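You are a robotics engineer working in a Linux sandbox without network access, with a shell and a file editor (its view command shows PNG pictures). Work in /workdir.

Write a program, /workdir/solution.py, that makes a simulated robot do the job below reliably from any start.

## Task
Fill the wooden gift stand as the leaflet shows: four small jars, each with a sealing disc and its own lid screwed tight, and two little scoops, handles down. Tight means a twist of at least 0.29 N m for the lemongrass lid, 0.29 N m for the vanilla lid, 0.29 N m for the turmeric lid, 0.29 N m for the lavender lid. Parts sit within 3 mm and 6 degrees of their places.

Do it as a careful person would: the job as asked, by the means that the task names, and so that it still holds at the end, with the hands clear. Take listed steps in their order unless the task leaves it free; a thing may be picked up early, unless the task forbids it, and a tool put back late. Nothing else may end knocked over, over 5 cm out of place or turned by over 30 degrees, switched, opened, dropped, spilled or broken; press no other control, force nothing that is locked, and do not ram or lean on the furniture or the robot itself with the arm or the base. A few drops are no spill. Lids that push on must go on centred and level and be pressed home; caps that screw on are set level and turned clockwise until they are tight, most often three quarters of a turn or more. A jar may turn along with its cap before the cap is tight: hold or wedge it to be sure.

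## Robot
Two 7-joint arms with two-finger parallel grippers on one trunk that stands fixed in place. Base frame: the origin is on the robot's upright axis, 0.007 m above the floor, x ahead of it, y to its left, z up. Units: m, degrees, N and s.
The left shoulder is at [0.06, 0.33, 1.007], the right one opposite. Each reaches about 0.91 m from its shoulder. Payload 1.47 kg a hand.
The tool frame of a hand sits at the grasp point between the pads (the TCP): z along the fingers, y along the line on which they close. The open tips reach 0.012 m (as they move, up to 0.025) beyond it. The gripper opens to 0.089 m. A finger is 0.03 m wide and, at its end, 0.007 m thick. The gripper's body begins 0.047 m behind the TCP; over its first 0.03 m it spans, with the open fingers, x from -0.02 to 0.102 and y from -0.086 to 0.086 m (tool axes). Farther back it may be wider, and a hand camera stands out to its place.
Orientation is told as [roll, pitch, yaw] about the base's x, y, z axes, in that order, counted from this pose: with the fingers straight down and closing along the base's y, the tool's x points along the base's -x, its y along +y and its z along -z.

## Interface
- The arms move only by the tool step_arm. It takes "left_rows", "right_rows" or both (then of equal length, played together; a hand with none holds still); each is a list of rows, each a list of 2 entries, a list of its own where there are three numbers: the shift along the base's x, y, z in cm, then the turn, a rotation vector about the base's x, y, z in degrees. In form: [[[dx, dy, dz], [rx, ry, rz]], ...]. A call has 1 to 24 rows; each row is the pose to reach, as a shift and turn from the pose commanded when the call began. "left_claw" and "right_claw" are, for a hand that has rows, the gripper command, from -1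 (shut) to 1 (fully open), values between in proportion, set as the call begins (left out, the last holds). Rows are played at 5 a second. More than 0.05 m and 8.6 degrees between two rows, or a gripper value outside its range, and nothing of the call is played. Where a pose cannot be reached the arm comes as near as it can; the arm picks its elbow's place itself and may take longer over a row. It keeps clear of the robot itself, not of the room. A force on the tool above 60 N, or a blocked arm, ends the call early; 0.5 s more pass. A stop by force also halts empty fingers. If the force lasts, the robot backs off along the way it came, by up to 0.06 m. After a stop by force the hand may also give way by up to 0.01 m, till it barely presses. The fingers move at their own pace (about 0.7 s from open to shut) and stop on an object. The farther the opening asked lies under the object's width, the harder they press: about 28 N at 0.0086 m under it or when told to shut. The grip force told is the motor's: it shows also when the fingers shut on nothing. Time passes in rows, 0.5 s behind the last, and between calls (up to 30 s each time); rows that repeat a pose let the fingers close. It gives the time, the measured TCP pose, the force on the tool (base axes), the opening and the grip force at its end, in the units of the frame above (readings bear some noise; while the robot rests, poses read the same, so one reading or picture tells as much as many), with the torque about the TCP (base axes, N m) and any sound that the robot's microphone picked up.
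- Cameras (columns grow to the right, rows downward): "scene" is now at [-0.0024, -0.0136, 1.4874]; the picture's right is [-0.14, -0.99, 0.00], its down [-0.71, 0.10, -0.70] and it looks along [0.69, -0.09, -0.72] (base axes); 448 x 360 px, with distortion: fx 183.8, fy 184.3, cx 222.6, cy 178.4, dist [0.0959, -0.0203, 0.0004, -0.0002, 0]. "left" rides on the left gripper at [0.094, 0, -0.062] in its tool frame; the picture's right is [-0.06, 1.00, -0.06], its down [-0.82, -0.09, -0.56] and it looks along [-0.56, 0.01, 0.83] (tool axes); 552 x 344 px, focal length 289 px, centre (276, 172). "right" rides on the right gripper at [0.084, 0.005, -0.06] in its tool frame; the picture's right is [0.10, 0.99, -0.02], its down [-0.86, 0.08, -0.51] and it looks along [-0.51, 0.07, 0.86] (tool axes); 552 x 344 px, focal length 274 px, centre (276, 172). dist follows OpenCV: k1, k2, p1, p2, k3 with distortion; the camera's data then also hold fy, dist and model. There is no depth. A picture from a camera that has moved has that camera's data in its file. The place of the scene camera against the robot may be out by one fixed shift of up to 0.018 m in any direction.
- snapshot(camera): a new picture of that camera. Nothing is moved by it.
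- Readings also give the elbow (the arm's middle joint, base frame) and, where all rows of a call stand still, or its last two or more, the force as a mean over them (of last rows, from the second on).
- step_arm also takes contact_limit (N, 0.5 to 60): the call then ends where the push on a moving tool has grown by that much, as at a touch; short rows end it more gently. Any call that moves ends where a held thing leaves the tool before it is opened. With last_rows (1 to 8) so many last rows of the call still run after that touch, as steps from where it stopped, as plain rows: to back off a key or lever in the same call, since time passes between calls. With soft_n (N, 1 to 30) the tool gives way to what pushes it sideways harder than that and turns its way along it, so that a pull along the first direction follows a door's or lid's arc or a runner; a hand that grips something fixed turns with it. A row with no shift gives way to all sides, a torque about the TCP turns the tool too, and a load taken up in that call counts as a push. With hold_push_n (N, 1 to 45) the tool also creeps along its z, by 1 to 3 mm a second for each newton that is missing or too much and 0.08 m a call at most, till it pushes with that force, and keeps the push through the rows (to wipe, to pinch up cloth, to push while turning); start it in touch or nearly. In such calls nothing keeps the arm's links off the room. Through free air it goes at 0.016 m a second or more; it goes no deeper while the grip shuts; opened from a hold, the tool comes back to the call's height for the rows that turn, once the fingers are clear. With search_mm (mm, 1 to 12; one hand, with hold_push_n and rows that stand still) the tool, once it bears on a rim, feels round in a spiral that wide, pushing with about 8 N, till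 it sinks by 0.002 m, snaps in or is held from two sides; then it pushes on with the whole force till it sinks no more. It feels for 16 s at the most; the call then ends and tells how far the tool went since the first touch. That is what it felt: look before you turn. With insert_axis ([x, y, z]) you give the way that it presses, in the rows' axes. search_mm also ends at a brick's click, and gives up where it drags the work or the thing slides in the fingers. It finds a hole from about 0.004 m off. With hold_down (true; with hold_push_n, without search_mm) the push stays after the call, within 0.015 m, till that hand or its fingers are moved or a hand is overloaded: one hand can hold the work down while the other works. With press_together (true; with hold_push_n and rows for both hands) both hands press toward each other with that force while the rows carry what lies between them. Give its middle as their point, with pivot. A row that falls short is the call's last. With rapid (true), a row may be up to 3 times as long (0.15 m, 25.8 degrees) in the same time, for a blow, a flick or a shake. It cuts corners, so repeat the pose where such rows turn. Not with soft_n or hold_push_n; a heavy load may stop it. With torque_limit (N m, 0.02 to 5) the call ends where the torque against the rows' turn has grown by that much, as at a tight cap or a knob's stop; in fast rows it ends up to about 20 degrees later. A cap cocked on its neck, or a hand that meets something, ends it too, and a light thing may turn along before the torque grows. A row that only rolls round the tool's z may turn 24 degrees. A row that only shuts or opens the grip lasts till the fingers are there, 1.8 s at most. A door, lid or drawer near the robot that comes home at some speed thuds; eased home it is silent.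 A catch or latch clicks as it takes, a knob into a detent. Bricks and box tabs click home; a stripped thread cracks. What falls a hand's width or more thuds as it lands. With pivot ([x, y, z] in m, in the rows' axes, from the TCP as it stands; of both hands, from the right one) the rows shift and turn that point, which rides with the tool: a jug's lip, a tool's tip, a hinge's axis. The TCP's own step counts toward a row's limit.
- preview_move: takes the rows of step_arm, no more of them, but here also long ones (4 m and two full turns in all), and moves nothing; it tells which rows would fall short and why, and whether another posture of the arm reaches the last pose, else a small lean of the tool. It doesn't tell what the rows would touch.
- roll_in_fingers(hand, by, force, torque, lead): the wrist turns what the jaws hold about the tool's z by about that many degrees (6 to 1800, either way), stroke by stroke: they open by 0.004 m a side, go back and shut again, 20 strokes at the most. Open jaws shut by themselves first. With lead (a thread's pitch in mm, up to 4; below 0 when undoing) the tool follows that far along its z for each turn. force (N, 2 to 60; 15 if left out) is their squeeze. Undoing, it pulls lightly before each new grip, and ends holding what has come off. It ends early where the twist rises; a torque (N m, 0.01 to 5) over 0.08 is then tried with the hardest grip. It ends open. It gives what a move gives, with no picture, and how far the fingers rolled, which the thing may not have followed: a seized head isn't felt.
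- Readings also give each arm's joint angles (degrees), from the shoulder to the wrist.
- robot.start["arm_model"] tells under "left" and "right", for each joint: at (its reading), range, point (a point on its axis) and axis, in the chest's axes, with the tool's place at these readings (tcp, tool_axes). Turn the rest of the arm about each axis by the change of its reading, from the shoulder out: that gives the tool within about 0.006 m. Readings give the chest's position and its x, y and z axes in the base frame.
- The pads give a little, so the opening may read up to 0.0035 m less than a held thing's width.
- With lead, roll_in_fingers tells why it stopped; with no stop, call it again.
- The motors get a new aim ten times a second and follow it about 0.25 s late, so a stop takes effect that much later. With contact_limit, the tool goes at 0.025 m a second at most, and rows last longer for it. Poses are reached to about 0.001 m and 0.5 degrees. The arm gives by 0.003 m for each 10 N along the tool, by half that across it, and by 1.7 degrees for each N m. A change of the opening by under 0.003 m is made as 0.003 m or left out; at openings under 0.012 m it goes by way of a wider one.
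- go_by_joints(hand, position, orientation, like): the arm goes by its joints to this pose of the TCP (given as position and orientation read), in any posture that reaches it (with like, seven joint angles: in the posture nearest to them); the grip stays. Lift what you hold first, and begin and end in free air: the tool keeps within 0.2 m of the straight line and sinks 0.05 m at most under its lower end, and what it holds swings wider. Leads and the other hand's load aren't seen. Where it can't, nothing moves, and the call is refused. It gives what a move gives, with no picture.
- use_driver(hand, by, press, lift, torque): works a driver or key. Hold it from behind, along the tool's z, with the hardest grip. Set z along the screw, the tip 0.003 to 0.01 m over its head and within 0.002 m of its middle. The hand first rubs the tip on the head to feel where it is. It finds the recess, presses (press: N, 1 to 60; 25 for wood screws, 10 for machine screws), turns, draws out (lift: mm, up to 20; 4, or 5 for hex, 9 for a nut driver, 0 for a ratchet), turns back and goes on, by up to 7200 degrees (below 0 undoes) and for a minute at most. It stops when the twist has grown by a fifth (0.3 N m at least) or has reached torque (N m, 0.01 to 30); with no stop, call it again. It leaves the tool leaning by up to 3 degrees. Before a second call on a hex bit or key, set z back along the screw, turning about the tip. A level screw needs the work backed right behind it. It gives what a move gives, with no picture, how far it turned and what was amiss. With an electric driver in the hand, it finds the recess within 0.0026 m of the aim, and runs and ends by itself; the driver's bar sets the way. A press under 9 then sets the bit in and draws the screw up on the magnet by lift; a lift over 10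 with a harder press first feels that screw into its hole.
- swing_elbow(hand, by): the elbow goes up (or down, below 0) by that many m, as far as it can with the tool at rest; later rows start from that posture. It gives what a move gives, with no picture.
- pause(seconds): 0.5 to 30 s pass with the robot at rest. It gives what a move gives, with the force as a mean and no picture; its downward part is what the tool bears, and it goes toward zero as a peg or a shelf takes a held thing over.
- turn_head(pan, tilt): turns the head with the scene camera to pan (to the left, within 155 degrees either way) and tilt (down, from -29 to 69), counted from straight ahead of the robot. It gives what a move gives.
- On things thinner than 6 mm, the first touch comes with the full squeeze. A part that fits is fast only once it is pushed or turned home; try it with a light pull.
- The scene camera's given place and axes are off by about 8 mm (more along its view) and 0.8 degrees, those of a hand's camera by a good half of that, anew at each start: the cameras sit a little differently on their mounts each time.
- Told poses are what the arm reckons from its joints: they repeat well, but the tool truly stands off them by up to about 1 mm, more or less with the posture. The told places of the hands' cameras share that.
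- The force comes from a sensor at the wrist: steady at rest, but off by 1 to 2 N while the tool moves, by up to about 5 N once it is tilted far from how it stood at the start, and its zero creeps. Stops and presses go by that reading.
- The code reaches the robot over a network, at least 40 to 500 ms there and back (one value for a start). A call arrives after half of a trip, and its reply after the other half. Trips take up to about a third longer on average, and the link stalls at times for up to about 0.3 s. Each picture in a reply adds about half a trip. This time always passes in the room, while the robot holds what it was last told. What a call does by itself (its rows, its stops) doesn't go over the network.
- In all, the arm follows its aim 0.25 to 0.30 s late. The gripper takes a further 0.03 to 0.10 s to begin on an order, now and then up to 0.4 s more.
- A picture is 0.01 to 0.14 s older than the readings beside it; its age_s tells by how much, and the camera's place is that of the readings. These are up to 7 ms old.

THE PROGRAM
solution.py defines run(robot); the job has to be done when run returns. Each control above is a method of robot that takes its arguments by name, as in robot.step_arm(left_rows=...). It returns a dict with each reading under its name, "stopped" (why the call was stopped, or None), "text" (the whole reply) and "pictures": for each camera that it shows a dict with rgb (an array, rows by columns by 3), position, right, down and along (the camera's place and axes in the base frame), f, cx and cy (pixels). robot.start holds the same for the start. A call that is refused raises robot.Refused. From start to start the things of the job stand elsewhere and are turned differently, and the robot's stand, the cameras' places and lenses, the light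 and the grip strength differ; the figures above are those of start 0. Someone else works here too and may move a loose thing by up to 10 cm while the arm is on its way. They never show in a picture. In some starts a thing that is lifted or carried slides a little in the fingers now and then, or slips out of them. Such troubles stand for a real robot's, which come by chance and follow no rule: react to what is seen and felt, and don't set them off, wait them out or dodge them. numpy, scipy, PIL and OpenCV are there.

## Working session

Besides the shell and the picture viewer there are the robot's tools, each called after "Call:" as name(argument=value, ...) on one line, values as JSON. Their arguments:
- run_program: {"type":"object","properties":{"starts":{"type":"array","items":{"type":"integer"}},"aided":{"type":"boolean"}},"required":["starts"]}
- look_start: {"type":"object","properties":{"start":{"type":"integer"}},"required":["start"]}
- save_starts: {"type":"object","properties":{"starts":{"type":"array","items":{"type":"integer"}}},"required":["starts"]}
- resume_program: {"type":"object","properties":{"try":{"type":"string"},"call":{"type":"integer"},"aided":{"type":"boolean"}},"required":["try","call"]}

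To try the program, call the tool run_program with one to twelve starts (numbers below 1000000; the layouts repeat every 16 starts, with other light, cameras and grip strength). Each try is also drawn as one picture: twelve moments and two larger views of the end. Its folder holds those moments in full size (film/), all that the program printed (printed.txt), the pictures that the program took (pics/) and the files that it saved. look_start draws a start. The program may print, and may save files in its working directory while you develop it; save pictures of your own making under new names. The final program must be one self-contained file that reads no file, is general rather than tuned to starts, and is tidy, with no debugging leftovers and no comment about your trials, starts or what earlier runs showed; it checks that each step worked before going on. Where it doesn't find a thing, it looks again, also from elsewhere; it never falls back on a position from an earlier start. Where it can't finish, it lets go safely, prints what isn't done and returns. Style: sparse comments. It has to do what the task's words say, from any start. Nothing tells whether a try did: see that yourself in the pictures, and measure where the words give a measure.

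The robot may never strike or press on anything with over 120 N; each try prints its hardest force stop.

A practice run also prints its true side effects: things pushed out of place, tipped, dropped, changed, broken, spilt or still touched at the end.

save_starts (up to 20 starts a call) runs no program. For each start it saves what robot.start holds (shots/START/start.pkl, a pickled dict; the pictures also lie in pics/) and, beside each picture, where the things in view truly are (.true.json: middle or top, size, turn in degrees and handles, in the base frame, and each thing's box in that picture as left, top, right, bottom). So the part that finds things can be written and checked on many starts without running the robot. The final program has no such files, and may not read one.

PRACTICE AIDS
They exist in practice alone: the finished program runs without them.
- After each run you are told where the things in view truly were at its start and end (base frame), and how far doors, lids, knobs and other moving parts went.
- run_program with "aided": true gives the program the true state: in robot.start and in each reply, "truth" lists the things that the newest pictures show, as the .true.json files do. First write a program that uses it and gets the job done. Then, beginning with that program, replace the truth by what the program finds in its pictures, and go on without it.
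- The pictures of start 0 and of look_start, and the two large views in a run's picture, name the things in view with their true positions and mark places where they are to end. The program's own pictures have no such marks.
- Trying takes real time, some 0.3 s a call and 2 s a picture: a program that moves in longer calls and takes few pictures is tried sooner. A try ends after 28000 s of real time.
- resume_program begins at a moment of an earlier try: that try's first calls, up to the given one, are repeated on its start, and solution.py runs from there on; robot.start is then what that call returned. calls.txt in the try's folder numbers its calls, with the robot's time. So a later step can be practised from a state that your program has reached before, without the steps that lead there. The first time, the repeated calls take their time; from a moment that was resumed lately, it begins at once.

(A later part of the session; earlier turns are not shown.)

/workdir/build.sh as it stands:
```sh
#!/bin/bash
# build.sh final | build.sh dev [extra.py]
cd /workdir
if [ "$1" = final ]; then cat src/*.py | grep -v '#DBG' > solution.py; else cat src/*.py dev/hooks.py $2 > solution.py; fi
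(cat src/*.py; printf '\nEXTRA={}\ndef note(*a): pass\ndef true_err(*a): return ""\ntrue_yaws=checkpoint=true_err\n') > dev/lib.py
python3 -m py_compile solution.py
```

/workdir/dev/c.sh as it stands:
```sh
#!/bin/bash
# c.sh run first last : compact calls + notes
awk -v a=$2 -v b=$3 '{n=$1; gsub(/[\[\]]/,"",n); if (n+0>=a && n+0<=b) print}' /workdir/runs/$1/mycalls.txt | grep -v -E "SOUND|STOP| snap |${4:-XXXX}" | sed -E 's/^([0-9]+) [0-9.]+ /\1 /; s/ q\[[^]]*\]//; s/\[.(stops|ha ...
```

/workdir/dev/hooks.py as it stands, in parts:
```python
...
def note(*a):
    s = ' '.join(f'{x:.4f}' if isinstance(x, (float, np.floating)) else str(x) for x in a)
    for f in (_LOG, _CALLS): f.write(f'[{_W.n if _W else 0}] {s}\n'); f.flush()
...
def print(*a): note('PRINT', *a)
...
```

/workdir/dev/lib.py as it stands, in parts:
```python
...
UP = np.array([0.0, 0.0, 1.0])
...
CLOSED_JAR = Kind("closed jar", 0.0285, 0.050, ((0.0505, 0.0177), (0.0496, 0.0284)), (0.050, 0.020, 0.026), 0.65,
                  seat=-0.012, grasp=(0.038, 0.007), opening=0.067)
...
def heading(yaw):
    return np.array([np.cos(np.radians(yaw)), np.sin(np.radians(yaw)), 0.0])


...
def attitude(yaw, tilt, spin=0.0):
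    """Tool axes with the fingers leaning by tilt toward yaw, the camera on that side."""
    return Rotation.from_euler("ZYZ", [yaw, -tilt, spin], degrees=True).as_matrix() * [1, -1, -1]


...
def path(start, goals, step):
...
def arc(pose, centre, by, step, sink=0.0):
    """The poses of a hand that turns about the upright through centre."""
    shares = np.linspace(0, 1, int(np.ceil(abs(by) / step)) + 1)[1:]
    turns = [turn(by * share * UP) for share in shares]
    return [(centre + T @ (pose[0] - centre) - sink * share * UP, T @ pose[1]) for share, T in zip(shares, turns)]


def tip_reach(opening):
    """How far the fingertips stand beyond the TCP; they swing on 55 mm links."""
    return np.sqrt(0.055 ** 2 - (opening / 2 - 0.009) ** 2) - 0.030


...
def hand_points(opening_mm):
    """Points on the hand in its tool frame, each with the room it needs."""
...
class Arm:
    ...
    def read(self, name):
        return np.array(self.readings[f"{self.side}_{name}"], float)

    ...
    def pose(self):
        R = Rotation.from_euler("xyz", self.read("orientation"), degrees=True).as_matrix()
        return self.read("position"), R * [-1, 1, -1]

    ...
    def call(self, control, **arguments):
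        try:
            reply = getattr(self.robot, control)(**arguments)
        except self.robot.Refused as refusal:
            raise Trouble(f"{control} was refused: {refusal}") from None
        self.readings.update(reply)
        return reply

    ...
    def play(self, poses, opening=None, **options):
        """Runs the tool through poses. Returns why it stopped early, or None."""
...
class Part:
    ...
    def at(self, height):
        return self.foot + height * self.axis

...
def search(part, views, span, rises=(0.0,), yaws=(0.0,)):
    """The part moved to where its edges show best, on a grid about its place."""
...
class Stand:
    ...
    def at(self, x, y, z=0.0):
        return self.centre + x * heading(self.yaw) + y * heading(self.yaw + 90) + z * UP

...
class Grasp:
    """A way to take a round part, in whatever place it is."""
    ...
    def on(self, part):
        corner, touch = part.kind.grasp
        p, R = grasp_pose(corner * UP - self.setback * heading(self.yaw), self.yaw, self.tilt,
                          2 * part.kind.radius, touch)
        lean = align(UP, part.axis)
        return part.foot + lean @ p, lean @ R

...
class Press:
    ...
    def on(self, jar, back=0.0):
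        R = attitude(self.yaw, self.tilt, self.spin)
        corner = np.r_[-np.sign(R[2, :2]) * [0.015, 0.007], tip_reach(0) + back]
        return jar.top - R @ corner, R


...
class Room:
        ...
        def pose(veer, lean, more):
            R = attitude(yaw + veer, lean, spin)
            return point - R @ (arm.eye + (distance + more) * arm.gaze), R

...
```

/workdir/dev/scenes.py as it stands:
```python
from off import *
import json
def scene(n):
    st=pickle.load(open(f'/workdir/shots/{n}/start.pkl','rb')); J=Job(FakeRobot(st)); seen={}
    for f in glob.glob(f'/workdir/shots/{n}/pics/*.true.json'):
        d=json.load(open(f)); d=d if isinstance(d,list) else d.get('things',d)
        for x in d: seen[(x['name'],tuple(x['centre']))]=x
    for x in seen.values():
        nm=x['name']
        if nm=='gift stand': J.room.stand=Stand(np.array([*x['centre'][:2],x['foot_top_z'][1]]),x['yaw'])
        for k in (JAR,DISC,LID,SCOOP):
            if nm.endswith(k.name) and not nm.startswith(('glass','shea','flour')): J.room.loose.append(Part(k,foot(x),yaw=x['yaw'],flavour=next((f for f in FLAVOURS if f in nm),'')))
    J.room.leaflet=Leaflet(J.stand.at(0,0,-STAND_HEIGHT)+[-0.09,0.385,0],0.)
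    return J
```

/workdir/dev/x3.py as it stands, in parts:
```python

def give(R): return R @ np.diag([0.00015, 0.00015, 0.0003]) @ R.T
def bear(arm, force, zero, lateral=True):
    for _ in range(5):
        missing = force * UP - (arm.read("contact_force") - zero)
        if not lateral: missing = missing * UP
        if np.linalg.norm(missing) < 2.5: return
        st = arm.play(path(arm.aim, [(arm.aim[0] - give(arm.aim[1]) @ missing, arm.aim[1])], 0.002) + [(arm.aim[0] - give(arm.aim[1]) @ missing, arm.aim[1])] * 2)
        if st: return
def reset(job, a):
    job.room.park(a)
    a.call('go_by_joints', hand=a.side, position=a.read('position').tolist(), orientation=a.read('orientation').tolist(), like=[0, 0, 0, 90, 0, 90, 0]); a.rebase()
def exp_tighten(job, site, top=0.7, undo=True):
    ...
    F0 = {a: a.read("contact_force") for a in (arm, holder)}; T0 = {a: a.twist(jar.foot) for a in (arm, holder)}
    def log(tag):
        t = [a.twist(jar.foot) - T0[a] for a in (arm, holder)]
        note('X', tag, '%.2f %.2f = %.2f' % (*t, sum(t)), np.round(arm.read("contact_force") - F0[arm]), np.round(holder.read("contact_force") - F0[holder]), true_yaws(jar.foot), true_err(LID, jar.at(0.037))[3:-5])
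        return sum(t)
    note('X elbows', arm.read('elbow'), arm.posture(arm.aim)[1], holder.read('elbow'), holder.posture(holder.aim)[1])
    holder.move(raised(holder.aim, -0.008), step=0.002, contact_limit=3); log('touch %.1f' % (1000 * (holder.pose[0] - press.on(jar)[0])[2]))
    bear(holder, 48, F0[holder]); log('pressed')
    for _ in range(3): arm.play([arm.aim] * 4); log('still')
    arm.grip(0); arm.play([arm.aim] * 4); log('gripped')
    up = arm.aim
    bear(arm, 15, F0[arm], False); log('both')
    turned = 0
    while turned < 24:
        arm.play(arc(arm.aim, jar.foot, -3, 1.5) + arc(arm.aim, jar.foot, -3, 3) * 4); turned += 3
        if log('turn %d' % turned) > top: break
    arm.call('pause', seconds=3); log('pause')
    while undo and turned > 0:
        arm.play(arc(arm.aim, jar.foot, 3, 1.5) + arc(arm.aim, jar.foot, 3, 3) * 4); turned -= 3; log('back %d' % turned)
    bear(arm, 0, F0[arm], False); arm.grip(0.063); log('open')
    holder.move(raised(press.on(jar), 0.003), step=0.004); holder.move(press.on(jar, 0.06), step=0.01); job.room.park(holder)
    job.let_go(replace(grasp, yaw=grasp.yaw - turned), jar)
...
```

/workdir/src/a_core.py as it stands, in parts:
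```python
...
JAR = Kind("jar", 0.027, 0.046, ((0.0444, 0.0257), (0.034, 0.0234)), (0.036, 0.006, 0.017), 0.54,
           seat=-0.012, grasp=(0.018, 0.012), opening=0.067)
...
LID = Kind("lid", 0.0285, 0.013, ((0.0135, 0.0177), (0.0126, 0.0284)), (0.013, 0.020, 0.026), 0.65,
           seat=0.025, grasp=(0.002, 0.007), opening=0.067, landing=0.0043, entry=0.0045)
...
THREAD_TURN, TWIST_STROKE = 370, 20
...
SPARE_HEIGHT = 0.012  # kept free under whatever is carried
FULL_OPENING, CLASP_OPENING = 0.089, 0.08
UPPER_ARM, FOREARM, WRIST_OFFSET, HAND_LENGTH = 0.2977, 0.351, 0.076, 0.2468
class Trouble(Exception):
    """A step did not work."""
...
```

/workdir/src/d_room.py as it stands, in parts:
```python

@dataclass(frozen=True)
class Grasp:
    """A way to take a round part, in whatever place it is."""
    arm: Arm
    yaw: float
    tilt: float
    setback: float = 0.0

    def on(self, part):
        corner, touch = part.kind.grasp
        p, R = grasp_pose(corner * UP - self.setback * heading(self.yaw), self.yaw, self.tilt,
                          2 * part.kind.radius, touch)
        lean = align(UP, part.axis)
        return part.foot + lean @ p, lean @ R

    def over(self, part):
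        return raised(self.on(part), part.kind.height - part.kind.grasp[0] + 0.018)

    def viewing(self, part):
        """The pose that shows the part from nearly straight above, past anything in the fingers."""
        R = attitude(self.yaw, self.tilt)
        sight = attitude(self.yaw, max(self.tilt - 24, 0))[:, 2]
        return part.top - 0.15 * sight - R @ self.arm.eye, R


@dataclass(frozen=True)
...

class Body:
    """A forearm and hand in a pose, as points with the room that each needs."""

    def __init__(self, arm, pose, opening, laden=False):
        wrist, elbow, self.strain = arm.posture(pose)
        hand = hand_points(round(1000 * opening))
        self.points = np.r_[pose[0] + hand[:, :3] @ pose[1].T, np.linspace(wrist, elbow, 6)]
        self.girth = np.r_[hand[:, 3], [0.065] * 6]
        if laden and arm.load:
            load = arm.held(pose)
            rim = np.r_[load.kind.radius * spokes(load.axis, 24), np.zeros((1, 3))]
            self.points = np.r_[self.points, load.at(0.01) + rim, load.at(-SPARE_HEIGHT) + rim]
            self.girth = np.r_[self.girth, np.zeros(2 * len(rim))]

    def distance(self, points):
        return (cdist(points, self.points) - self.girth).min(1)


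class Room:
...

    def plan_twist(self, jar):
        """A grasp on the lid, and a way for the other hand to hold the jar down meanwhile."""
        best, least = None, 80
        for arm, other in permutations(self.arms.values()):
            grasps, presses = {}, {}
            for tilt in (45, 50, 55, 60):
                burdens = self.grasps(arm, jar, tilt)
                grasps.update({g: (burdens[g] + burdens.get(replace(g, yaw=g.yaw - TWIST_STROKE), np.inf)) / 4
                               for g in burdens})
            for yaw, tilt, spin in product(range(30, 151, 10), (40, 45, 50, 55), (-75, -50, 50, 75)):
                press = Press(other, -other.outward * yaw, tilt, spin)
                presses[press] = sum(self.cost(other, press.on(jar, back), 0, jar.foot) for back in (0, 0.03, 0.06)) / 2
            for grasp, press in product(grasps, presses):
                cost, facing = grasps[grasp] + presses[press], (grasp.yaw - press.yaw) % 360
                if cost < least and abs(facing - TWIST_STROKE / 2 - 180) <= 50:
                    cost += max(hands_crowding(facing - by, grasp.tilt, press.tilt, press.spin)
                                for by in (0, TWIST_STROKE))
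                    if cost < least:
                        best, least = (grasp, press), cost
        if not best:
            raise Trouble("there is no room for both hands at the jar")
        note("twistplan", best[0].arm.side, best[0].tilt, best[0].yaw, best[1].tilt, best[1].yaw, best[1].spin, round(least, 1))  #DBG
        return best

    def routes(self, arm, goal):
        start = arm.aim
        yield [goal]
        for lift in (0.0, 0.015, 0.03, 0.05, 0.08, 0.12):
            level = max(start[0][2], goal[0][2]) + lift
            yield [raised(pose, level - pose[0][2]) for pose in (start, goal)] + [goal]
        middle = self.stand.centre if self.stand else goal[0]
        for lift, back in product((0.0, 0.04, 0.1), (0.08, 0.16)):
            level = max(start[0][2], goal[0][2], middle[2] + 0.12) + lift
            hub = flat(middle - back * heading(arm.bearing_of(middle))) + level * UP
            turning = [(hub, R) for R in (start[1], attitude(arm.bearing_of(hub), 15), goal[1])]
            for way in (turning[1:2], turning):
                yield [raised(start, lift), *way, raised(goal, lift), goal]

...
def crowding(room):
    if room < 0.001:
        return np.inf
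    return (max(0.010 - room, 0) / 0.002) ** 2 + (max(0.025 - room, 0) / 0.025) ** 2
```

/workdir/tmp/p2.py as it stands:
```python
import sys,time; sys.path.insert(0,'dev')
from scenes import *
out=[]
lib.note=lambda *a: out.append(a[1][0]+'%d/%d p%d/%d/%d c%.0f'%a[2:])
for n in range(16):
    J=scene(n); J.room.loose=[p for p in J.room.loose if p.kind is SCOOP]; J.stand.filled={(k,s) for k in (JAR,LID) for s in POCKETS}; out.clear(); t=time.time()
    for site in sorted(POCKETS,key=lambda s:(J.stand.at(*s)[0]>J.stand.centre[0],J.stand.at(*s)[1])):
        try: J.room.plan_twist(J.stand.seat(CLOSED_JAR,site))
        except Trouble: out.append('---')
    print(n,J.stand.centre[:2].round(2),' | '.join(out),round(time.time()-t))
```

```bash
cd /workdir && for s in 1 9 0; do grep -E "\] (twist|clasp) " runs/016_start$s/log.txt | awk '{if($2=="clasp") printf "\nC %s: ",$3; else {j=$(NF-1); l=$NF; sub("jar","",j); sub("lid","",l); printf "%d:%.2f(%d) ",$3,$4,(l-j+720)%360}}' | cut -c1-230; echo; done
```

```text
C 0.0536: 10:0.27(332) 14:0.42(327) 16:0.48(325) 
C 0.0536: 10:0.29(18) 14:0.37(13) 16:0.39(11) 18:0.46(9) 20:0.44(7) 22:0.52(5) 
C 0.0532: 10:0.23(54) 15:0.32(48) 19:0.43(45) 21:0.51(43) 


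C 0.0536: 10:-0.23(28) 20:-0.24(26) 30:-0.37(25) 10:-0.23(24) 20:-0.16(24) 30:-0.15(23) 10:-0.17(22) 20:-0.18(22) 30:-0.25(21) 10:-0.09(21) 20:-0.12(20) 30:-0.15(20) 10:-0.10(20) 20:-0.09(20) 30:-0.16(20) 10:-0.04(20) 20:-0.07(20)
C 0.0536: 10:-0.11(26) 20:-0.48(25) 30:-0.41(24) 10:-0.08(24) 20:-0.24(23) 30:-0.23(22) 10:-0.08(23) 20:-0.21(22) 30:0.01(22) 10:-0.09(21) 20:-0.12(21) 30:-0.03(21) 10:-0.09(21) 20:0.03(20) 30:-0.02(20) 10:-0.04(20) 20:-0.12(20) 3
C 0.0536: 10:-0.04(22) 20:-0.31(21) 30:-0.21(21) 10:-0.03(20) 20:-0.12(20) 30:-0.02(20) 10:-0.07(20) 20:-0.01(19) 30:-0.00(19) 10:-0.06(20) 20:-0.09(18) 30:-0.01(18) 10:-0.04(19) 20:-0.07(18) 30:0.01(18) 10:-0.05(18) 20:0.02(18) 3
C 0.0536: 10:0.26(251) 15:0.40(246) 17:0.43(245) 19:0.43(243) 21:0.48(241) 
C 0.0531: 10:0.28(283) 14:0.51(278) 
C 0.0536: 10:0.26(129) 15:0.36(125) 17:0.43(123) 19:0.42(121) 21:0.49(119) 


C 0.0536: 10:0.23(145) 15:0.36(139) 18:0.43(137) 20:0.49(135) 
C 0.0536: 10:0.26(133) 15:0.41(128) 17:0.46(125) 19:0.48(124) 
C 0.0533: 10:0.22(38) 16:0.22(32) 22:0.32(28) 25:-0.04(28) 30:0.05(28) 10:0.08(29) 19:0.07(28) 29:0.06(28) 30:0.08(28) 10:0.02(28) 20:0.06(28) 30:0.05(28) 10:0.05(28) 20:0.06(29) 30:0.06(29) 10:0.03(29) 20:0.08(29) 29:0.08(28) 30:
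C 0.0536: 10:0.04(29) 20:0.05(29) 30:0.06(28) 10:0.07(29) 19:0.05(29) 29:0.05(29) 30:0.05(29) 10:0.09(29) 19:0.08(29) 28:0.07(28) 30:0.67(28) 
C 0.0536: 10:0.26(210) 14:0.34(205) 17:0.42(202) 19:0.45(200) 21:0.47(199) 
```

```bash
cd /workdir && python3 - <<'E'
p='dev/x3.py'; s=open(p).read()
a=s.index('def give'); b=s.index('def reset')
s=s[:a]+'''def bear(arm, force, zero, lateral=True):
    for _ in range(7):
        missing = force * UP - (arm.read("contact_force") - zero)
        if np.linalg.norm(missing) < 3: return
        goal = (arm.aim[0] - np.clip(missing, -16, 16) * [0.0004, 0.0004, 0.0006], arm.aim[1])
        if arm.play(path(arm.aim, [goal], 0.003) + [goal] * 2): return
'''+s[b:]
a=s.index('    turned = 0'); b=s.index("    bear(arm, 0")
s=s[:a]+'''    turned = 0
    for by, rate in ((10, 5), (10, 5), (10, 5)):
        arm.play(arc(arm.aim, jar.foot, -by, rate)); turned += by
        if log('turn %d' % turned) > top: break
    arm.call('pause', seconds=0.5); log('pause')
    arm.call('pause', seconds=0.5); log('pause')
    arm.call('pause', seconds=3); log('pause')
'''+s[b:]
s=s.replace("    for _ in range(3): arm.play([arm.aim] * 4); log('still')\n","")
open(p,'w').write(s)
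E
./build.sh dev dev/x3.py
```

```text
(no output)
```

Call:
resume_program(try="016_start1", call=260, aided=true)

```text
start 1: the program ran to its end; ended at 588 s after 40 calls; force stops 0; side effects: none; picture: runs/019_start1/film.png
truly, at the start (base frame, m): gift stand middle [0.578, -0.015, 0.904], turned -89.0 degrees; small lemongrass jar middle [0.525, 0.297, 0.926], turned 99.0 degrees; sealing disc middle [0.51, -0.236, 0.907], turned -166.0 degrees; small vanilla jar middle [0.6, 0.32, 0.926], turned -64.0 degrees; sealing disc middle [0.528, -0.309, 0.907], turned -166.0 degrees; small turmeric jar middle [0.479, 0.232, 0.926], turned -94.0 degrees; sealing disc middle [0.547, -0.383, 0.907], turned -166.0 degrees; small lavender jar middle [0.577, 0.211, 0.926], turned 103.0 degrees; sealing disc middle [0.566, -0.456, 0.907], turned -166.0 degrees; little wooden scoop middle [0.495, 0.168, 0.938], turned 117.0 degrees; little wooden scoop middle [0.599, 0.151, 0.938], turned 133.0 degrees; lemongrass lid middle [0.579, -0.207, 0.909], turned 110.0 degrees; vanilla lid middle [0.646, -0.43, 0.909], turned -60.0 degrees; turmeric lid middle [0.619, -0.364, 0.909], turned 110.0 degrees; lavender lid middle [0.609, -0.278, 0.909], turned 52.0 degrees; jar board middle [0.554, 0.232, 0.903], turned -88.0 degrees
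truly, at the end (base frame, m): gift stand middle [0.578, -0.015, 0.904], turned -89.0 degrees; small lemongrass jar middle [0.619, 0.028, 0.924], turned 69.0 degrees; small vanilla jar middle [0.622, -0.056, 0.924], turned -55.0 degrees; sealing disc middle [0.62, 0.028, 0.943], turned -130.0 degrees; small turmeric jar middle [0.534, 0.027, 0.924], turned 167.0 degrees; sealing disc middle [0.537, -0.057, 0.943], turned -126.0 degrees; small lavender jar middle [0.537, -0.057, 0.924], turned 93.0 degrees; sealing disc middle [0.622, -0.056, 0.943], turned -125.0 degrees; little wooden scoop middle [0.495, 0.168, 0.938], turned 117.0 degrees; little wooden scoop middle [0.599, 0.151, 0.938], turned 133.0 degrees; lemongrass lid middle [0.579, -0.207, 0.909], turned 110.0 degrees; vanilla lid middle [0.646, -0.43, 0.909], turned -60.0 degrees; turmeric lid middle [0.534, 0.027, 0.944], turned 140.0 degrees; lavender lid middle [0.609, -0.278, 0.909], turned 52.0 degrees; jar board middle [0.554, 0.232, 0.903], turned -88.0 degrees; scale middle [0.855, 0.195, 0.945], turned -100.0 degrees
```

```bash
cd /workdir && grep -E " X |END|CRASH" runs/019_start1/log.txt | cut -c1-150; grep -E "^2[789][0-9] " runs/019_start1/mycalls.txt | sed -E 's/ \[.* F\[/ F[/; s/ w0.*//' | sed -n '7,30p' | tr '\n' ';'
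```

```text
[275] X elbows [0.1189 0.3009 1.2971] [0.1196 0.303  1.2974] [ 0.227  -0.2889  1.2501] [ 0.2242 -0.2776  1.2497]
[276] X touch -1.2 0.00 -0.03 = -0.03 [-0.  0.  0.] [-0.  0.  2.] jar-172 lid170  [ 0.5 -0.1 -0.4] t0
[281] X pressed 0.04 -0.03 = 0.02 [-0. -0.  0.] [-0.  1. 46.] jar-172 lid170  [-0.5 -0.1 -0.4] t0
[283] X gripped 0.04 -0.02 = 0.01 [ 2. -0.  3.] [-1.  0. 47.] jar-172 lid170  [ 0.5 -0.1  0.6] t0
[286] X both 0.08 -0.02 = 0.06 [ 0. -0. 13.] [-0. -0. 46.] jar-172 lid170  [ 0.5 -0.1  0.6] t0
[287] X turn 10 0.44 -0.18 = 0.26 [ 0. -2. 12.] [-0.  1. 46.] jar-173 lid161  [ 0.5 -0.1  0.6] t0
[288] X turn 20 0.40 -0.16 = 0.24 [-0. -2. 14.] [-1.  1. 46.] jar177 lid151  [ 0.5 -0.1  0.6] t0
[289] X turn 30 0.62 -0.19 = 0.43 [-2. -1. 15.] [-1.  1. 46.] jar168 lid141  [ 0.5 -0.1  0.6] t0
[290] X pause 0.39 -0.23 = 0.16 [-1. -1. 14.] [-2.  1. 47.] jar168 lid141  [ 0.5 -0.1  0.6] t0
[291] X pause 0.29 -0.20 = 0.09 [-0. -1. 14.] [-1.  1. 46.] jar167 lid140  [ 0.5 -0.1  0.6] t0
[292] X pause 0.23 -0.17 = 0.06 [-0. -1. 14.] [-1.  1. 47.] jar167 lid140  [ 0.5 -0.1  0.6] t0
[295] X open 0.05 -0.00 = 0.05 [-0.  0.  0.] [-0.  1. 46.] jar167 lid140  [ 0.5 -0.1  0.6] t0
[300] END real 196 cpu 4 pics 2
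276 537.8 r  F[1.7, 1.7, 1.9] T0.28;277 540.1 r  F[-0.9, -0.6, 12.8] T0.34;278 542.4 r  F[-1.9, -1.3, 26.0] T0.36;279 544.7 r  F[-1.8, -2.1, 39.9] T0.36;280 546.5 r  F[-0.4, -0.1, 45.9] T0.33;281 548.3 r  F[1.7, 2.2, 46.8] T0.28;282 550.2 l  F[2.3, 0.3, 1.7] T0.0;283 551.9 l  F[2.2, 0.2, 2.5] T0.03;284 553.9 l  F[-3.1, 2.7, 12.8] T0.0;285 555.6 l  F[-2.2, 2.8, 15.4] T-0.03;286 557.3 l  F[0.4, 0.2, 12.9] T0.06;287 558.6 l  F[0.4, -1.0, 12.4] T0.42;288 559.9 l  F[-0.2, -1.2, 13.4] T0.38;289 561.2 l  F[-1.7, -0.3, 15.1] T0.59;290 562.6 r pause F[0.4, 2.7, 47.3] T0.08;291 564.0 r pause F[0.6, 2.8, 46.9] T0.11;292 567.9 r pause F[0.7, 2.6, 47.0] T0.14;293 569.9 l  F[3.2, -1.1, 2.0] T0.18;294 571.7 l  F[-0.4, -1.3, -0.2] T0.32;295 573.9 l  F[-0.1, 0.8, 0.2] T0.03;296 577.1 r  F[1.7, 1.7, 0.3] T0.28;297 579.4 r  F[1.9, 1.7, 0.3] T0.31;298 583.4 r  F[-0.1, 0.2, 0.2] T0.0;299 585.6 l  F[-0.2, 0.5, 0.5] T0.02;
```

```bash
cd /workdir && for s in 0 1 2 4 6 8 9 10; do echo "## $s"; python3 - $s <<'E'
import sys,re
row=''
for l in open(f'runs/016_start{sys.argv[1]}/log.txt'):
    if '] plan lid' in l: row=' '.join(l.split()[3:8])[:28]+': '
    if '] lower' in l and row.endswith(': '): low=re.search(r'\] (-?[\d.]+) ERR',l)
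    m=re.search(r'stroke (-?\d+) \[(.*?)\] (-?[\d.]+) ERR \[(.*?)\] t(\d+)',l)
    if m:
        j=re.search(r'jar(-?\d+)',l); d=re.search(r'lid(-?\d+)',l); F=[float(x) for x in m[2].split()]
        if row.endswith(': '): row+='low%.1f '%float(low[1])
        row+=f"F{F[2]:.0f} T{-float(m[3]):.2f} j{j[1] if j else '?'} r{(int(d[1])-int(j[1]))%360 if j and d else '?'} z{-float(m[4].split()[2]):.0f}"+(f' t{m[5]}' if m[5]!='0' else '')+' | '
        if int(m[1])<=0: print(row.replace('0.','.')[:200])
E
done
```

```text
## 0
turmeric right 20 0 60: low.8 F8 T-.01 j-78 r69 z-1 | F8 T-.01 j-80 r341 z-1 | F7 T-.03 j-83 r254 z-1 | F7 T-.05 j-86 r167 z-1 | F8 T-.04 j-123 r154 z-1 | 
lemongrass right 20 -50 50: low.6 F6 T-.05 j-35 r58 z-1 | F6 T-.04 j-38 r331 z-1 | F7 T-.04 j-41 r244 z-1 | F5 T-.01 j-45 r158 z-1 | F7 T-.06 j-80 r142 z-0 | 
lavender right 20 70 60: low.4 F7 T-.01 j-98 r299 z-1 | F7 T-.00 j-99 r210 z-1 | F7 T-.02 j-102 r123 z-1 | F6 T-.04 j-118 r49 z-1 | F6 T-.06 j-167 r48 z-0 | 
vanilla right 20 0 50: low.8 F7 T-.08 j-130 r135 z-1 t2 | F8 T-.05 j-131 r45 z-1 | F7 T-.06 j-132 r316 z-1 | F7 T-.02 j-135 r231 z-1 | F8 T-.07 j-173 r219 z-1 | 
## 1
turmeric right 20 -40 70: low-.1 F5 T-.01 j-126 r256 z0 | F5 T-.02 j-128 r168 z0 | F6 T-.04 j-128 r78 z0 | F6 T-.01 j-130 r351 z-0 | F7 T-.07 j-172 r342 z0 | 
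lemongrass right 20 -30 60: low.1 F5 T-.03 j49 r61 z-0 | F6 T-.05 j36 r344 z-0 | F6 T-.05 j27 r263 z-0 | F5 T-.05 j13 r187 z-0 | F5 T-.06 j6 r144 z0 | 
lavender right 20 0 70: low.3 F8 T-.06 j93 r299 z-0 | F8 T-.05 j92 r210 z-0 | F8 T-.06 j92 r120 z-0 | F7 T-.04 j91 r30 z-0 | F9 T-.10 j45 r27 z0 | 
vanilla right 20 -10 60: low.3 F6 T-.07 j-61 r341 z-0 | F6 T-.05 j-66 r256 z-0 | F6 T-.08 j-67 r167 z-0 | F5 T-.06 j-81 r91 z-0 | F7 T-.09 j-103 r63 z0 | 
## 2
turmeric right 20 50 50: low-.5 F5 T-.01 j-144 r221 z1 | F5 T-.03 j-145 r132 z0 | F4 T-.00 j-145 r42 z0 | F5 T-.01 j-146 r313 z0 | F6 T-.05 j171 r306 z1 | 
lemongrass right 20 10 50: low-.1 F4 T-.01 j-167 r131 z0 | F6 T.00 j-169 r43 z0 | F6 T-.02 j-170 r315 z0 | F7 T.00 j-172 r227 z0 | F5 T-.05 j152 r213 z0 | 
lavender right 20 0 50: low-.5 F5 T-.02 j142 r316 z1 | F6 T-.01 j141 r227 z0 | F5 T.00 j138 r140 z0 | F6 T-.03 j135 r53 z0 | F6 T-.05 j98 r41 z1 | 
vanilla right 20 -20 50: low-.3 F5 T.01 j75 r326 z0 | F7 T-.01 j72 r239 z0 | F6 T.00 j69 r152 z0 | F5 T.00 j63 r69 z0 | F6 T-.04 j32 r50 z1 | 
## 4
turmeric right 25 -30 70: low.7 F5 T-.03 j-97 r174 z0 | F5 T-.03 j179 r168 z1 | F6 T-.06 j114 r143 z1 | F5 T-.02 j29 r138 z2 | F6 T-.04 j-31 r138 z3 | 
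lemongrass left 20 -60 10: low.6 F8 T-.06 j-6 r348 z0 | F8 T-.08 j-90 r342 z1 | F9 T-.10 j-164 r326 z1 | F8 T-.05 j114 r318 z2 | F9 T-.08 j66 r316 z3 | 
lavender right 20 60 70: low.4 F6 T-.02 j107 r308 z-0 | F6 T-.01 j33 r292 z1 | F6 T-.04 j6 r229 z1 | F6 T-.04 j-52 r197 z2 | F5 T-.02 j-98 r194 z2 | 
vanilla right 30 40 60: low.2 F5 T.04 j-33 r190 z1 | F6 T.02 j-110 r187 z2 | F4 T.03 j172 r185 z2 | F4 T.05 j95 r183 z3 | F4 T.05 j15 r182 z4 | F5 T.02 j-5 r182 z4 | 
## 6
turmeric right 20 -50 70: low.3 F4 T.01 j13 r303 z1 | F4 T-.01 j12 r214 z0 | F5 T.02 j9 r127 z0 | F5 T.03 j8 r38 z0 | F6 T.01 j-29 r25 z1 | 
lemongrass right 35 -30 70: low.2 F3 T.07 j-94 r247 z0 | F4 T.08 j-101 r174 z0 | F4 T.05 j-118 r111 z1 | F6 T.05 j-122 r35 z1 | F4 T.07 j-138 r331 z1 | F4 T.05 j-145 r319 z1 | 
## 8
turmeric right 20 50 80: low.2 F7 T.05 j161 r30 z-1 | F7 T.03 j161 r29 z0 | F6 T.04 j151 r309 z0 | F8 T.04 j146 r224 z0 | F7 T.05 j143 r177 z1 | 
lemongrass right 20 60 70: low.2 F6 T.07 j-155 r35 z-1 t1 | F9 T.06 j-156 r35 z0 | F7 T.06 j-166 r326 z1 | F7 T.08 j-167 r323 z2 t1 | F6 T.06 j-170 r278 z2 | 
lavender right 20 40 70: low.4 F7 T.05 j-180 r259 z-1 | F7 T.07 j176 r173 z-1 | F7 T.09 j169 r90 z-1 | F7 T.08 j165 r4 z-1 | F9 T.05 j137 r343 z-0 | 
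vanilla right 20 80 70: low.0 F6 T.04 j92 r16 z-0 | F7 T.03 j79 r299 z-1 | F7 T.05 j76 r212 z-1 | F6 T.03 j71 r127 z-1 | F7 T.04 j58 r90 z-0 | 
## 9
turmeric right 20 -20 80: low.4 F5 T.01 j-55 r309 z-0 | F6 T.01 j-56 r220 z-0 | F6 T.02 j-56 r130 z-1 | F4 T.01 j-60 r45 z-1 | F6 T-.01 j-99 r34 z-0 | 
lemongrass right 20 -40 70: low.3 F5 T-.02 j-93 r175 z-0 | F5 T-.01 j-95 r87 z-0 | F5 T-.01 j-96 r359 z-0 | F4 T-.01 j-99 r272 z-0 | F6 T-.04 j-138 r261 z-0 | 
lavender right 20 20 70: low.0 F6 T-.01 j44 r206 z-0 | F5 T-.02 j44 r116 z-0 | F5 T-.00 j43 r27 z-0 | F5 T.00 j43 r297 z-0 | F7 T-.05 j-2 r292 z0 | 
vanilla right 20 10 70: low.7 F3 T-.01 j-171 r57 z-1 | F5 T-.01 j-175 r331 z-1 | F5 T-.02 j-176 r242 z-1 | F5 T-.03 j-178 r154 z-1 | F5 T-.08 j147 r139 z-0 | 
## 10
turmeric right 20 -30 50: low.6 F5 T.00 j121 r274 z-0 | F6 T.02 j119 r186 z-0 | F7 T.02 j119 r96 z-0 | F6 T.01 j119 r6 z-0 | F7 T-.00 j79 r356 z0 | 
lemongrass right 20 -50 50: low.4 F5 T.04 j-121 r109 z-0 | F4 T.05 j-123 r21 z-0 | F4 T.04 j-124 r292 z-0 | F4 T.04 j-124 r202 z-0 | F6 T.03 j-167 r195 z0 | 
lavender right 20 -10 40: low.0 F5 T.07 j-123 r30 z0 | F8 T.06 j-124 r301 z0 | F6 T.05 j-124 r211 z0 | F5 T-.01 j-133 r130 z0 | F6 T.02 j-177 r124 z1 | 
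vanilla right 20 50 50: low.1 F4 T.07 j120 r28 z0 | F6 T.05 j116 r302 z0 | F4 T.04 j111 r217 z0 | F5 T.06 j108 r131 z0 | F5 T.01 j77 r112 z1 | 
```

```bash
cd /workdir && cat > tmp/p1.py <<'E'
import sys; sys.path.insert(0,'dev')
from scenes import *
J=scene(0); arm=J.arms['left']
jar=Part(CLOSED_JAR,np.zeros(3))
def clasp(yaw,tilt,h,a):
    R=attitude(yaw,tilt); return jar.at(h)+a*heading(yaw)-R@[0.015,0,tip_reach(0.054)],R
def pts(pose,w):
    H=hand_points(w); return pose[0]+H[:,:3]@pose[1].T,H[:,3]
for h,a in ((0.021,0.007),):
 for pt in (55,60,65,70,75,80):
    P,g=pts(clasp(180,pt,h,a),54); low=(P[:,2]-g)[g>0].min()
    for lt in (40,45,50,55,60,65):
        d=[];f=[]
        for rel in range(0,71,10):
            Q,hh=pts(Grasp(arm,rel,lt).on(jar),57); D=cdist(P,Q)-g[:,None]-hh; d.append(min(D[g>0].min(),D[:,hh>0].min())); f.append(D[g==0][:,hh==0].min())
        if max(d)>0.002: print(pt,lt,f'low {1000*low:3.0f} tip {1000*P[g==0,2].min():.0f}',(1000*np.array(d)).round().astype(int),(1000*np.array(f)).round().astype(int))
E
python3 tmp/p1.py
```

```text
55 50 low  18 tip -4 [ 5  4  2 -1 -2 -1 -1 -2] [9 6 4 2 5 1 5 8]
55 55 low  18 tip -4 [10  7  5  4  3  0 -3 -4] [9 5 4 1 4 2 4 7]
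55 60 low  18 tip -4 [16 14 11  8  6  3  3  0] [9 4 3 2 4 3 4 6]
55 65 low  18 tip -4 [22 17 13  8  7  3  4  1] [7 4 3 3 3 3 4 4]
60 45 low   7 tip -5 [6 5 5 5 2 1 1 2] [11  9  6  4  4  4  6 10]
60 50 low   7 tip -5 [12 10  8  7  6  5  5  3] [11  8  6  4  3  3  7 10]
60 55 low   7 tip -5 [20 17 14 10  8  5  5  4] [10  7  5  3  3  3  7  9]
60 60 low   7 tip -5 [26 21 16 11 10  6  7  4] [10  6  4  3  3  3  6  9]
60 65 low   7 tip -5 [25 20 15 12 11  7  7  4] [9 6 4 4 4 4 5 7]
65 40 low  -3 tip -6 [8 7 7 6 6 7 6 6] [13 11  8  6  4  4  8 12]
65 45 low  -3 tip -6 [15 13 11 11  9  8  8  8] [13 11  8  6  5  4  8 12]
65 50 low  -3 tip -6 [22 20 17 14 12  9  9  8] [12 10  7  5  4  5  8 12]
65 55 low  -3 tip -6 [29 24 19 15 13 10 10  8] [11  9  7  5  3  6  8 11]
65 60 low  -3 tip -6 [28 23 19 15 13 11 10  8] [11  8  7  5  3  6  9 11]
65 65 low  -3 tip -6 [27 22 17 14 13 12 11  8] [11  8  6  5  4  5  8 11]
70 40 low -14 tip -7 [17 15 14 13 12 12 12  8] [15 12 10  9  7  6  9 14]
70 45 low -14 tip -7 [25 23 21 17 15 13 13 11] [14 12 10  8  7  6 10 14]
70 50 low -14 tip -7 [31 27 22 18 17 14 14 12] [13 12  9  8  6  7 10 14]
70 55 low -14 tip -7 [31 26 22 18 16 15 14 12] [13 11  9  7  6  7 10 14]
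70 60 low -14 tip -7 [31 26 21 17 16 16 14 12] [12 10  9  7  5  8 11 13]
70 65 low -14 tip -7 [29 24 20 17 16 16 15 12] [12 10  8  7  6  8 11 13]
75 40 low -24 tip -8 [27 25 24 20 18 16 17 10] [15 13 12 11  9  9 11 16]
75 45 low -24 tip -8 [34 30 25 22 19 18 17 15] [15 13 11 11  9  9 12 16]
75 50 low -24 tip -8 [34 29 25 21 19 19 18 16] [15 13 11 10  9  9 13 16]
75 55 low -24 tip -8 [34 29 24 21 19 19 18 16] [14 13 11 10  9  9 13 16]
75 60 low -24 tip -8 [33 28 23 20 19 19 18 16] [14 12 11  9  8 10 13 16]
75 65 low -24 tip -8 [31 26 22 19 18 20 18 15] [13 12 11  9  8 11 13 16]
80 40 low -34 tip -9 [36 32 28 25 23 21 21 13] [16 15 14 13 12 12 13 17]
80 45 low -34 tip -9 [36 32 28 25 22 22 21 19] [16 15 13 13 12 12 14 18]
80 50 low -34 tip -9 [36 32 27 24 22 22 21 20] [16 14 13 13 12 12 15 19]
80 55 low -34 tip -9 [36 31 27 23 22 22 22 20] [15 14 13 12 12 12 16 19]
80 60 low -34 tip -9 [35 30 26 23 22 22 21 19] [15 14 13 12 12 13 16 19]
80 65 low -34 tip -9 [33 28 24 22 21 23 21 19] [15 14 13 12 11 14 16 18]
```

```bash
cd /workdir && python3 - <<'E'
p='src/d_room.py'; s=open(p).read()
a=s.index('@dataclass(frozen=True)\nclass Press'); b=s.index('class Body')
s=s[:a]+'''@dataclass(frozen=True)
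class Clasp:
    """A way to hold a jar's body from the side, with the pads' foremost corner under its lid."""
    arm: Arm
    yaw: float
    tilt: float

    def on(self, jar, back=0.0):
        R = attitude(self.yaw, self.tilt)
        corner = jar.at(0.021 + max(back - 0.03, 0) / 2) + (0.007 - back) * heading(self.yaw)
        return corner - R @ [0.015, 0, tip_reach(2 * JAR.radius)], R


@lru_cache(maxsize=None)
def hands_crowding(yaw, tilt, clasp_tilt):
    """How near a hand on a lid comes to one that clasps the jar with a yaw of zero."""
    jar = Part(CLOSED_JAR, np.zeros(3))
    poses = Grasp(None, yaw, tilt).on(jar), Clasp(None, 0, clasp_tilt).on(jar)
    hands = [hand_points(round(2000 * kind.radius)) for kind in (LID, JAR)]
    girth = hands[0][:, 3:] + hands[1][:, 3]
    apart = cdist(*[p + hand[:, :3] @ R.T for hand, (p, R) in zip(hands, poses)]) - girth
    return crowding(apart.min())


'''+s[b:]
a=s.index('    def plan_twist'); b=s.index('    def routes')
s=s[:a]+'''    def plan_twist(self, jar):
        """A grasp on the lid, how far to lift the jar by it, and the other hand's hold on the jar."""
        best, least = None, 80
        for arm, other in permutations(self.arms.values()):
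            grasps = {}
            for tilt in range(40, 61, 5):
                burdens = self.grasps(arm, jar, tilt)
                grasps.update({g: (burdens[g] + burdens.get(replace(g, yaw=g.yaw - TWIST_STROKE), np.inf)) / 4
                               for g in burdens})
            for lift, tilt, yaw in product((0.027, 0.035, 0.045, 0.06, 0.08), (60, 65, 70, 75), range(10, 151, 10)):
                clasp, lifted = Clasp(other, -other.outward * yaw, tilt), replace(jar, foot=jar.at(lift))
                burden = 120 * lift + sum(self.cost(other, clasp.on(lifted, back), CLASP_OPENING, jar.foot)
                                          for back in (0, 0.03, CLASP_APPROACH)) / 2
                for grasp in grasps:
                    cost, facing = burden + grasps[grasp], (grasp.yaw - clasp.yaw) % 360
                    if cost < least and abs(facing - TWIST_STROKE / 2 - 180) <= 60:
                        cost += max(hands_crowding(facing - by, grasp.tilt, tilt) for by in (0, TWIST_STROKE))
                        if cost < least:
                            best, least = (grasp, lift, clasp), cost
        if not best:
            raise Trouble("there is no room for both hands at the jar")
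        note("twistplan", best[0].arm.side, best[0].tilt, best[0].yaw, 1000 * best[1], best[2].tilt, best[2].yaw, round(least, 1))  #DBG
        return best

'''+s[b:]
open(p,'w').write(s)
p='src/a_core.py'; s=open(p).read()
s=s.replace("FULL_OPENING, CLASP_OPENING = 0.089, 0.08","FULL_OPENING, CLASP_OPENING, CLASP_APPROACH = 0.089, 0.07, 0.055")
open(p,'w').write(s)
E
./build.sh dev; sed -i "s#'%d/%d p%d/%d/%d c%.0f'#'%d/%d ^%d h%d/%d c%.0f'#" tmp/p2.py; python3 tmp/p2.py
```

```text
0 [ 0.56 -0.08] l40/-80 ^35 h70/80 c6 | r40/130 ^45 h75/-10 c9 | l40/-70 ^35 h70/100 c6 | l45/-70 ^60 h65/100 c9 8
1 [ 0.58 -0.02] l45/-80 ^27 h65/90 c5 | l45/-60 ^60 h65/110 c9 | l45/-70 ^27 h65/100 c5 | l45/-60 ^60 h65/110 c9 7
2 [ 0.58 -0.16] l40/-90 ^35 h70/80 c6 | r40/130 ^45 h75/-10 c8 | l40/-60 ^35 h70/100 c6 | l45/-70 ^60 h65/100 c10 7
3 [0.65 0.08] l45/-80 ^27 h65/90 c5 | r40/110 ^35 h70/-70 c6 | l45/-70 ^27 h65/100 c6 | l40/-70 ^80 h70/90 c11 7
4 [0.68 0.1 ] l40/-70 ^35 h70/90 c6 | l45/-70 ^60 h65/100 c10 | l40/-70 ^35 h70/90 c6 | l40/-70 ^80 h70/80 c12 7
5 [ 0.62 -0.04] l45/-90 ^27 h65/80 c6 | l45/-60 ^60 h65/110 c9 | l45/-70 ^27 h65/100 c6 | l45/-70 ^60 h65/100 c10 7
6 [0.65 0.08] l45/-80 ^27 h65/90 c6 | l40/-100 ^45 h75/10 c9 | l40/-70 ^35 h70/90 c6 | l45/-80 ^60 h65/90 c11 7
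7 [ 0.6  -0.16] l40/-80 ^35 h70/90 c6 | r40/130 ^45 h75/-10 c8 | l40/-60 ^35 h70/100 c6 | l45/-70 ^60 h65/100 c11 7
8 [0.55 0.07] l45/-80 ^27 h65/90 c5 | l40/-110 ^45 h75/10 c9 | l45/-70 ^27 h65/100 c5 | l45/-60 ^60 h65/110 c10 7
9 [0.51 0.03] l40/-80 ^35 h70/90 c6 | l40/-110 ^45 h75/10 c9 | l40/-70 ^35 h70/100 c6 | l45/-60 ^60 h65/110 c10 8
10 [ 0.67 -0.14] l40/-70 ^35 h70/90 c6 | l45/-70 ^60 h65/100 c10 | l40/-30 ^45 h75/90 c7 | l40/-60 ^80 h70/90 c12 7
11 [ 0.59 -0.08] l40/-80 ^35 h70/80 c6 | l45/-70 ^60 h65/100 c9 | l40/-70 ^35 h70/100 c6 | l45/-70 ^60 h65/100 c9 7
12 [0.69 0.05] l45/-90 ^27 h65/80 c6 | l45/-70 ^60 h65/100 c10 | l40/-60 ^35 h70/90 c6 | r40/70 ^80 h75/-70 c12 7
13 [ 0.53 -0.08] l45/-90 ^27 h65/80 c5 | r40/130 ^45 h75/-10 c9 | l45/-70 ^27 h65/100 c5 | l45/-60 ^60 h65/110 c10 9
14 [0.61 0.03] l45/-90 ^27 h65/80 c6 | l45/-100 ^60 h65/70 c10 | l45/-70 ^27 h65/100 c5 | l45/-70 ^60 h65/100 c10 8
15 [ 0.57 -0.1 ] l45/-90 ^27 h65/80 c5 | r40/130 ^45 h75/-10 c9 | l45/-70 ^27 h65/100 c5 | l45/-60 ^60 h65/110 c9 8
```

```bash
cd /workdir && dev/c.sh 016_start0 138 156 "track|follow" | cut -c1-150; echo; dev/c.sh 016_start0 202 213 "track" | cut -c1-150
```

```text
139 r [3] [.5265 -.2859 .9534] [.1 14.7 -139.9] F[-.2 .3 .7] T-.02 w.0599/.0 aling disc [.529 -.284 .905] y-179 t0 
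[140] take disc 1.0000 .9861 .0000 ERR [-.8 -.5 .8] t0 seal
141 r [2] [.5263 -.2859 .9534] [.1 14.7 -139.9] F[-.2 .1 .7] T-.01 w.0599/.0 aling disc [.529 -.284 .905] y-179 t0 
142 r [4 7] [.5262 -.2864 .9285] [-.2 15.1 -14.1] F[-.4 .2 1.1] T-.01 w.0599/.1 aling disc [.529 -.284 .905] y-179 t0 
143 r [2 .101] [.5262 -.2864 .9289] [-.2 15.1 -14.1] F[-.3 .5 2.2] T-.01 w.05/2.9 aling disc [.529 -.284 .905] y-179 t0 
144 r [7] [.5259 -.2861 .9535] [-.2 15.1 -14.1] F[-.2 .1 .6] T-.01 w.0491/1.0 aling disc [.529 -.284 .929] y-180 t1 
[145] load disc ERR [-1.1 -.3 2.4] t1 seal
146 r [17] [.4652 -.0576 1.0168] [.1 14.8 -149.8] F[.1 .4 .7] T-.01 w.0491/1.1 aling disc [.469 -.056 .992] y170 t1 
[147] load disc ERR [-1.5 -.3 2.7] t1 seal
[147] under .9653 [ .3 -.8] ERR [-1. -0. -.2] t0 turm
148 r [4] [.5222 -.031 .9961] [.0 15.2 -149.9] F[.1 -.1 .6] T.01 w.0491/.7 aling disc [.526 -.029 .972] y170 t1 
[149] load disc ERR [-1.4 -.6 2. ] t1 seal
150 r [2] [.523 -.0314 .996] [.0 15.3 -149.9] F[.0 .2 .5] T-.01 w.0491/.6 aling disc [.527 -.03 .972] y170 t1 
151 r [3 18] [.5228 -.0313 .967] [.0 15.3 -149.9] F[-.1 .1 1.4] T.0 w.0491/1.0 aling disc [.526 -.03 .947] y170 t10 row 17  TOUCH
[151] lower [0. 0.] -2.2000 ERR [-.8 .1 .9] t10 seal
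152 r [2 .348] [.5228 -.0313 .967] [.0 15.3 -149.9] F[-.1 .1 1.0] T-.01 w.0605/.1 aling disc [.526 -.03 .946] y170 t10 
153 r [5] [.5225 -.0311 .9915] [.0 15.3 -149.9] F[-.2 .5 .4] T-.02 w.0605/.0 aling disc [.526 -.029 .946] y170 t10 
155 r [3] [.4652 -.0589 1.0179] [.1 14.9 -15.1] F[.0 .3 .3] T-.01 w.0605/.1 
[156] inspect disc .8056 [ .1 -.3 4.1] 8.8000 ERR [-.7 -1.8 3.8] t10 seal
[156] == lemongrass disc
[156] plan disc right 20 40 30 .0000 .7000 clear 11.3000

[202] take disc 1.0000 1.0000 .0000 ERR [-.8 .4 .8] t0 seal
203 r [2] [.5285 -.4891 .9542] [-.1 2.1 -179.7] F[-.3 .3 .4] T-.01 w.0596/.1 aling disc [.531 -.489 .905] y-179 t0 
204 r [4 7] [.5289 -.4882 .9295] [-.1 2.0 179.8] F[-.3 .2 .9] T-.01 w.0596/.0 aling disc [.531 -.489 .905] y-179 t0 
205 r [2 .101] [.5291 -.4883 .9299] [-.1 2.1 179.8] F[.5 .1 2.3] T.0 w.05/3.1 aling disc [.531 -.489 .905] y-179 t0 
206 r [7] [.5288 -.4885 .9544] [-.2 19.7 179.7] F[-.2 .4 .7] T-.02 w.0491/.1 aling disc [.531 -.488 .905] y179 t0 
[207] follow .1528 [ .4 0. -.8] 1.0000 [ .3 .7 -25.2] .0000
[207] load disc ERR [-1. -.3 .1] t0 seal
208 r [15] [.5387 -.1548 1.0269] [.3 19.8 -15.1] F[-.1 .1 .2] T.0 w.0491/.1 
[209] follow .2500 [ 0. -.4 -2.1] .2778 [ 7.7 4.7 -21.4] .0000
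210 r [15] [.5282 -.4888 .9954] [.2 2.0 -179.7] F[.5 .4 .6] T-.01 w.0491/.0 
211 r [3 23] [.5288 -.4887 .9521] [.2 2.0 -179.7] F[-.2 .2 1.0] T-.01 w.0491/.1 aling disc [.531 -.488 .905] y179 t0 
212 r [2 .348] [.5288 -.4887 .9521] [.2 2.0 -179.7] F[-.5 .3 1.0] T-.02 w.0599/.1 aling disc [.531 -.488 .905] y179 t0 
213 r [2] [.5289 -.4886 .957] [.2 2.0 -179.7] F[.2 .2 .5] T-.01 w.0599/.0 aling disc [.531 -.488 .905] y179 t0 
[213] TROUBLE vanilla disc the disc is not in the fingers as it should be
[213] == vanilla disc
```

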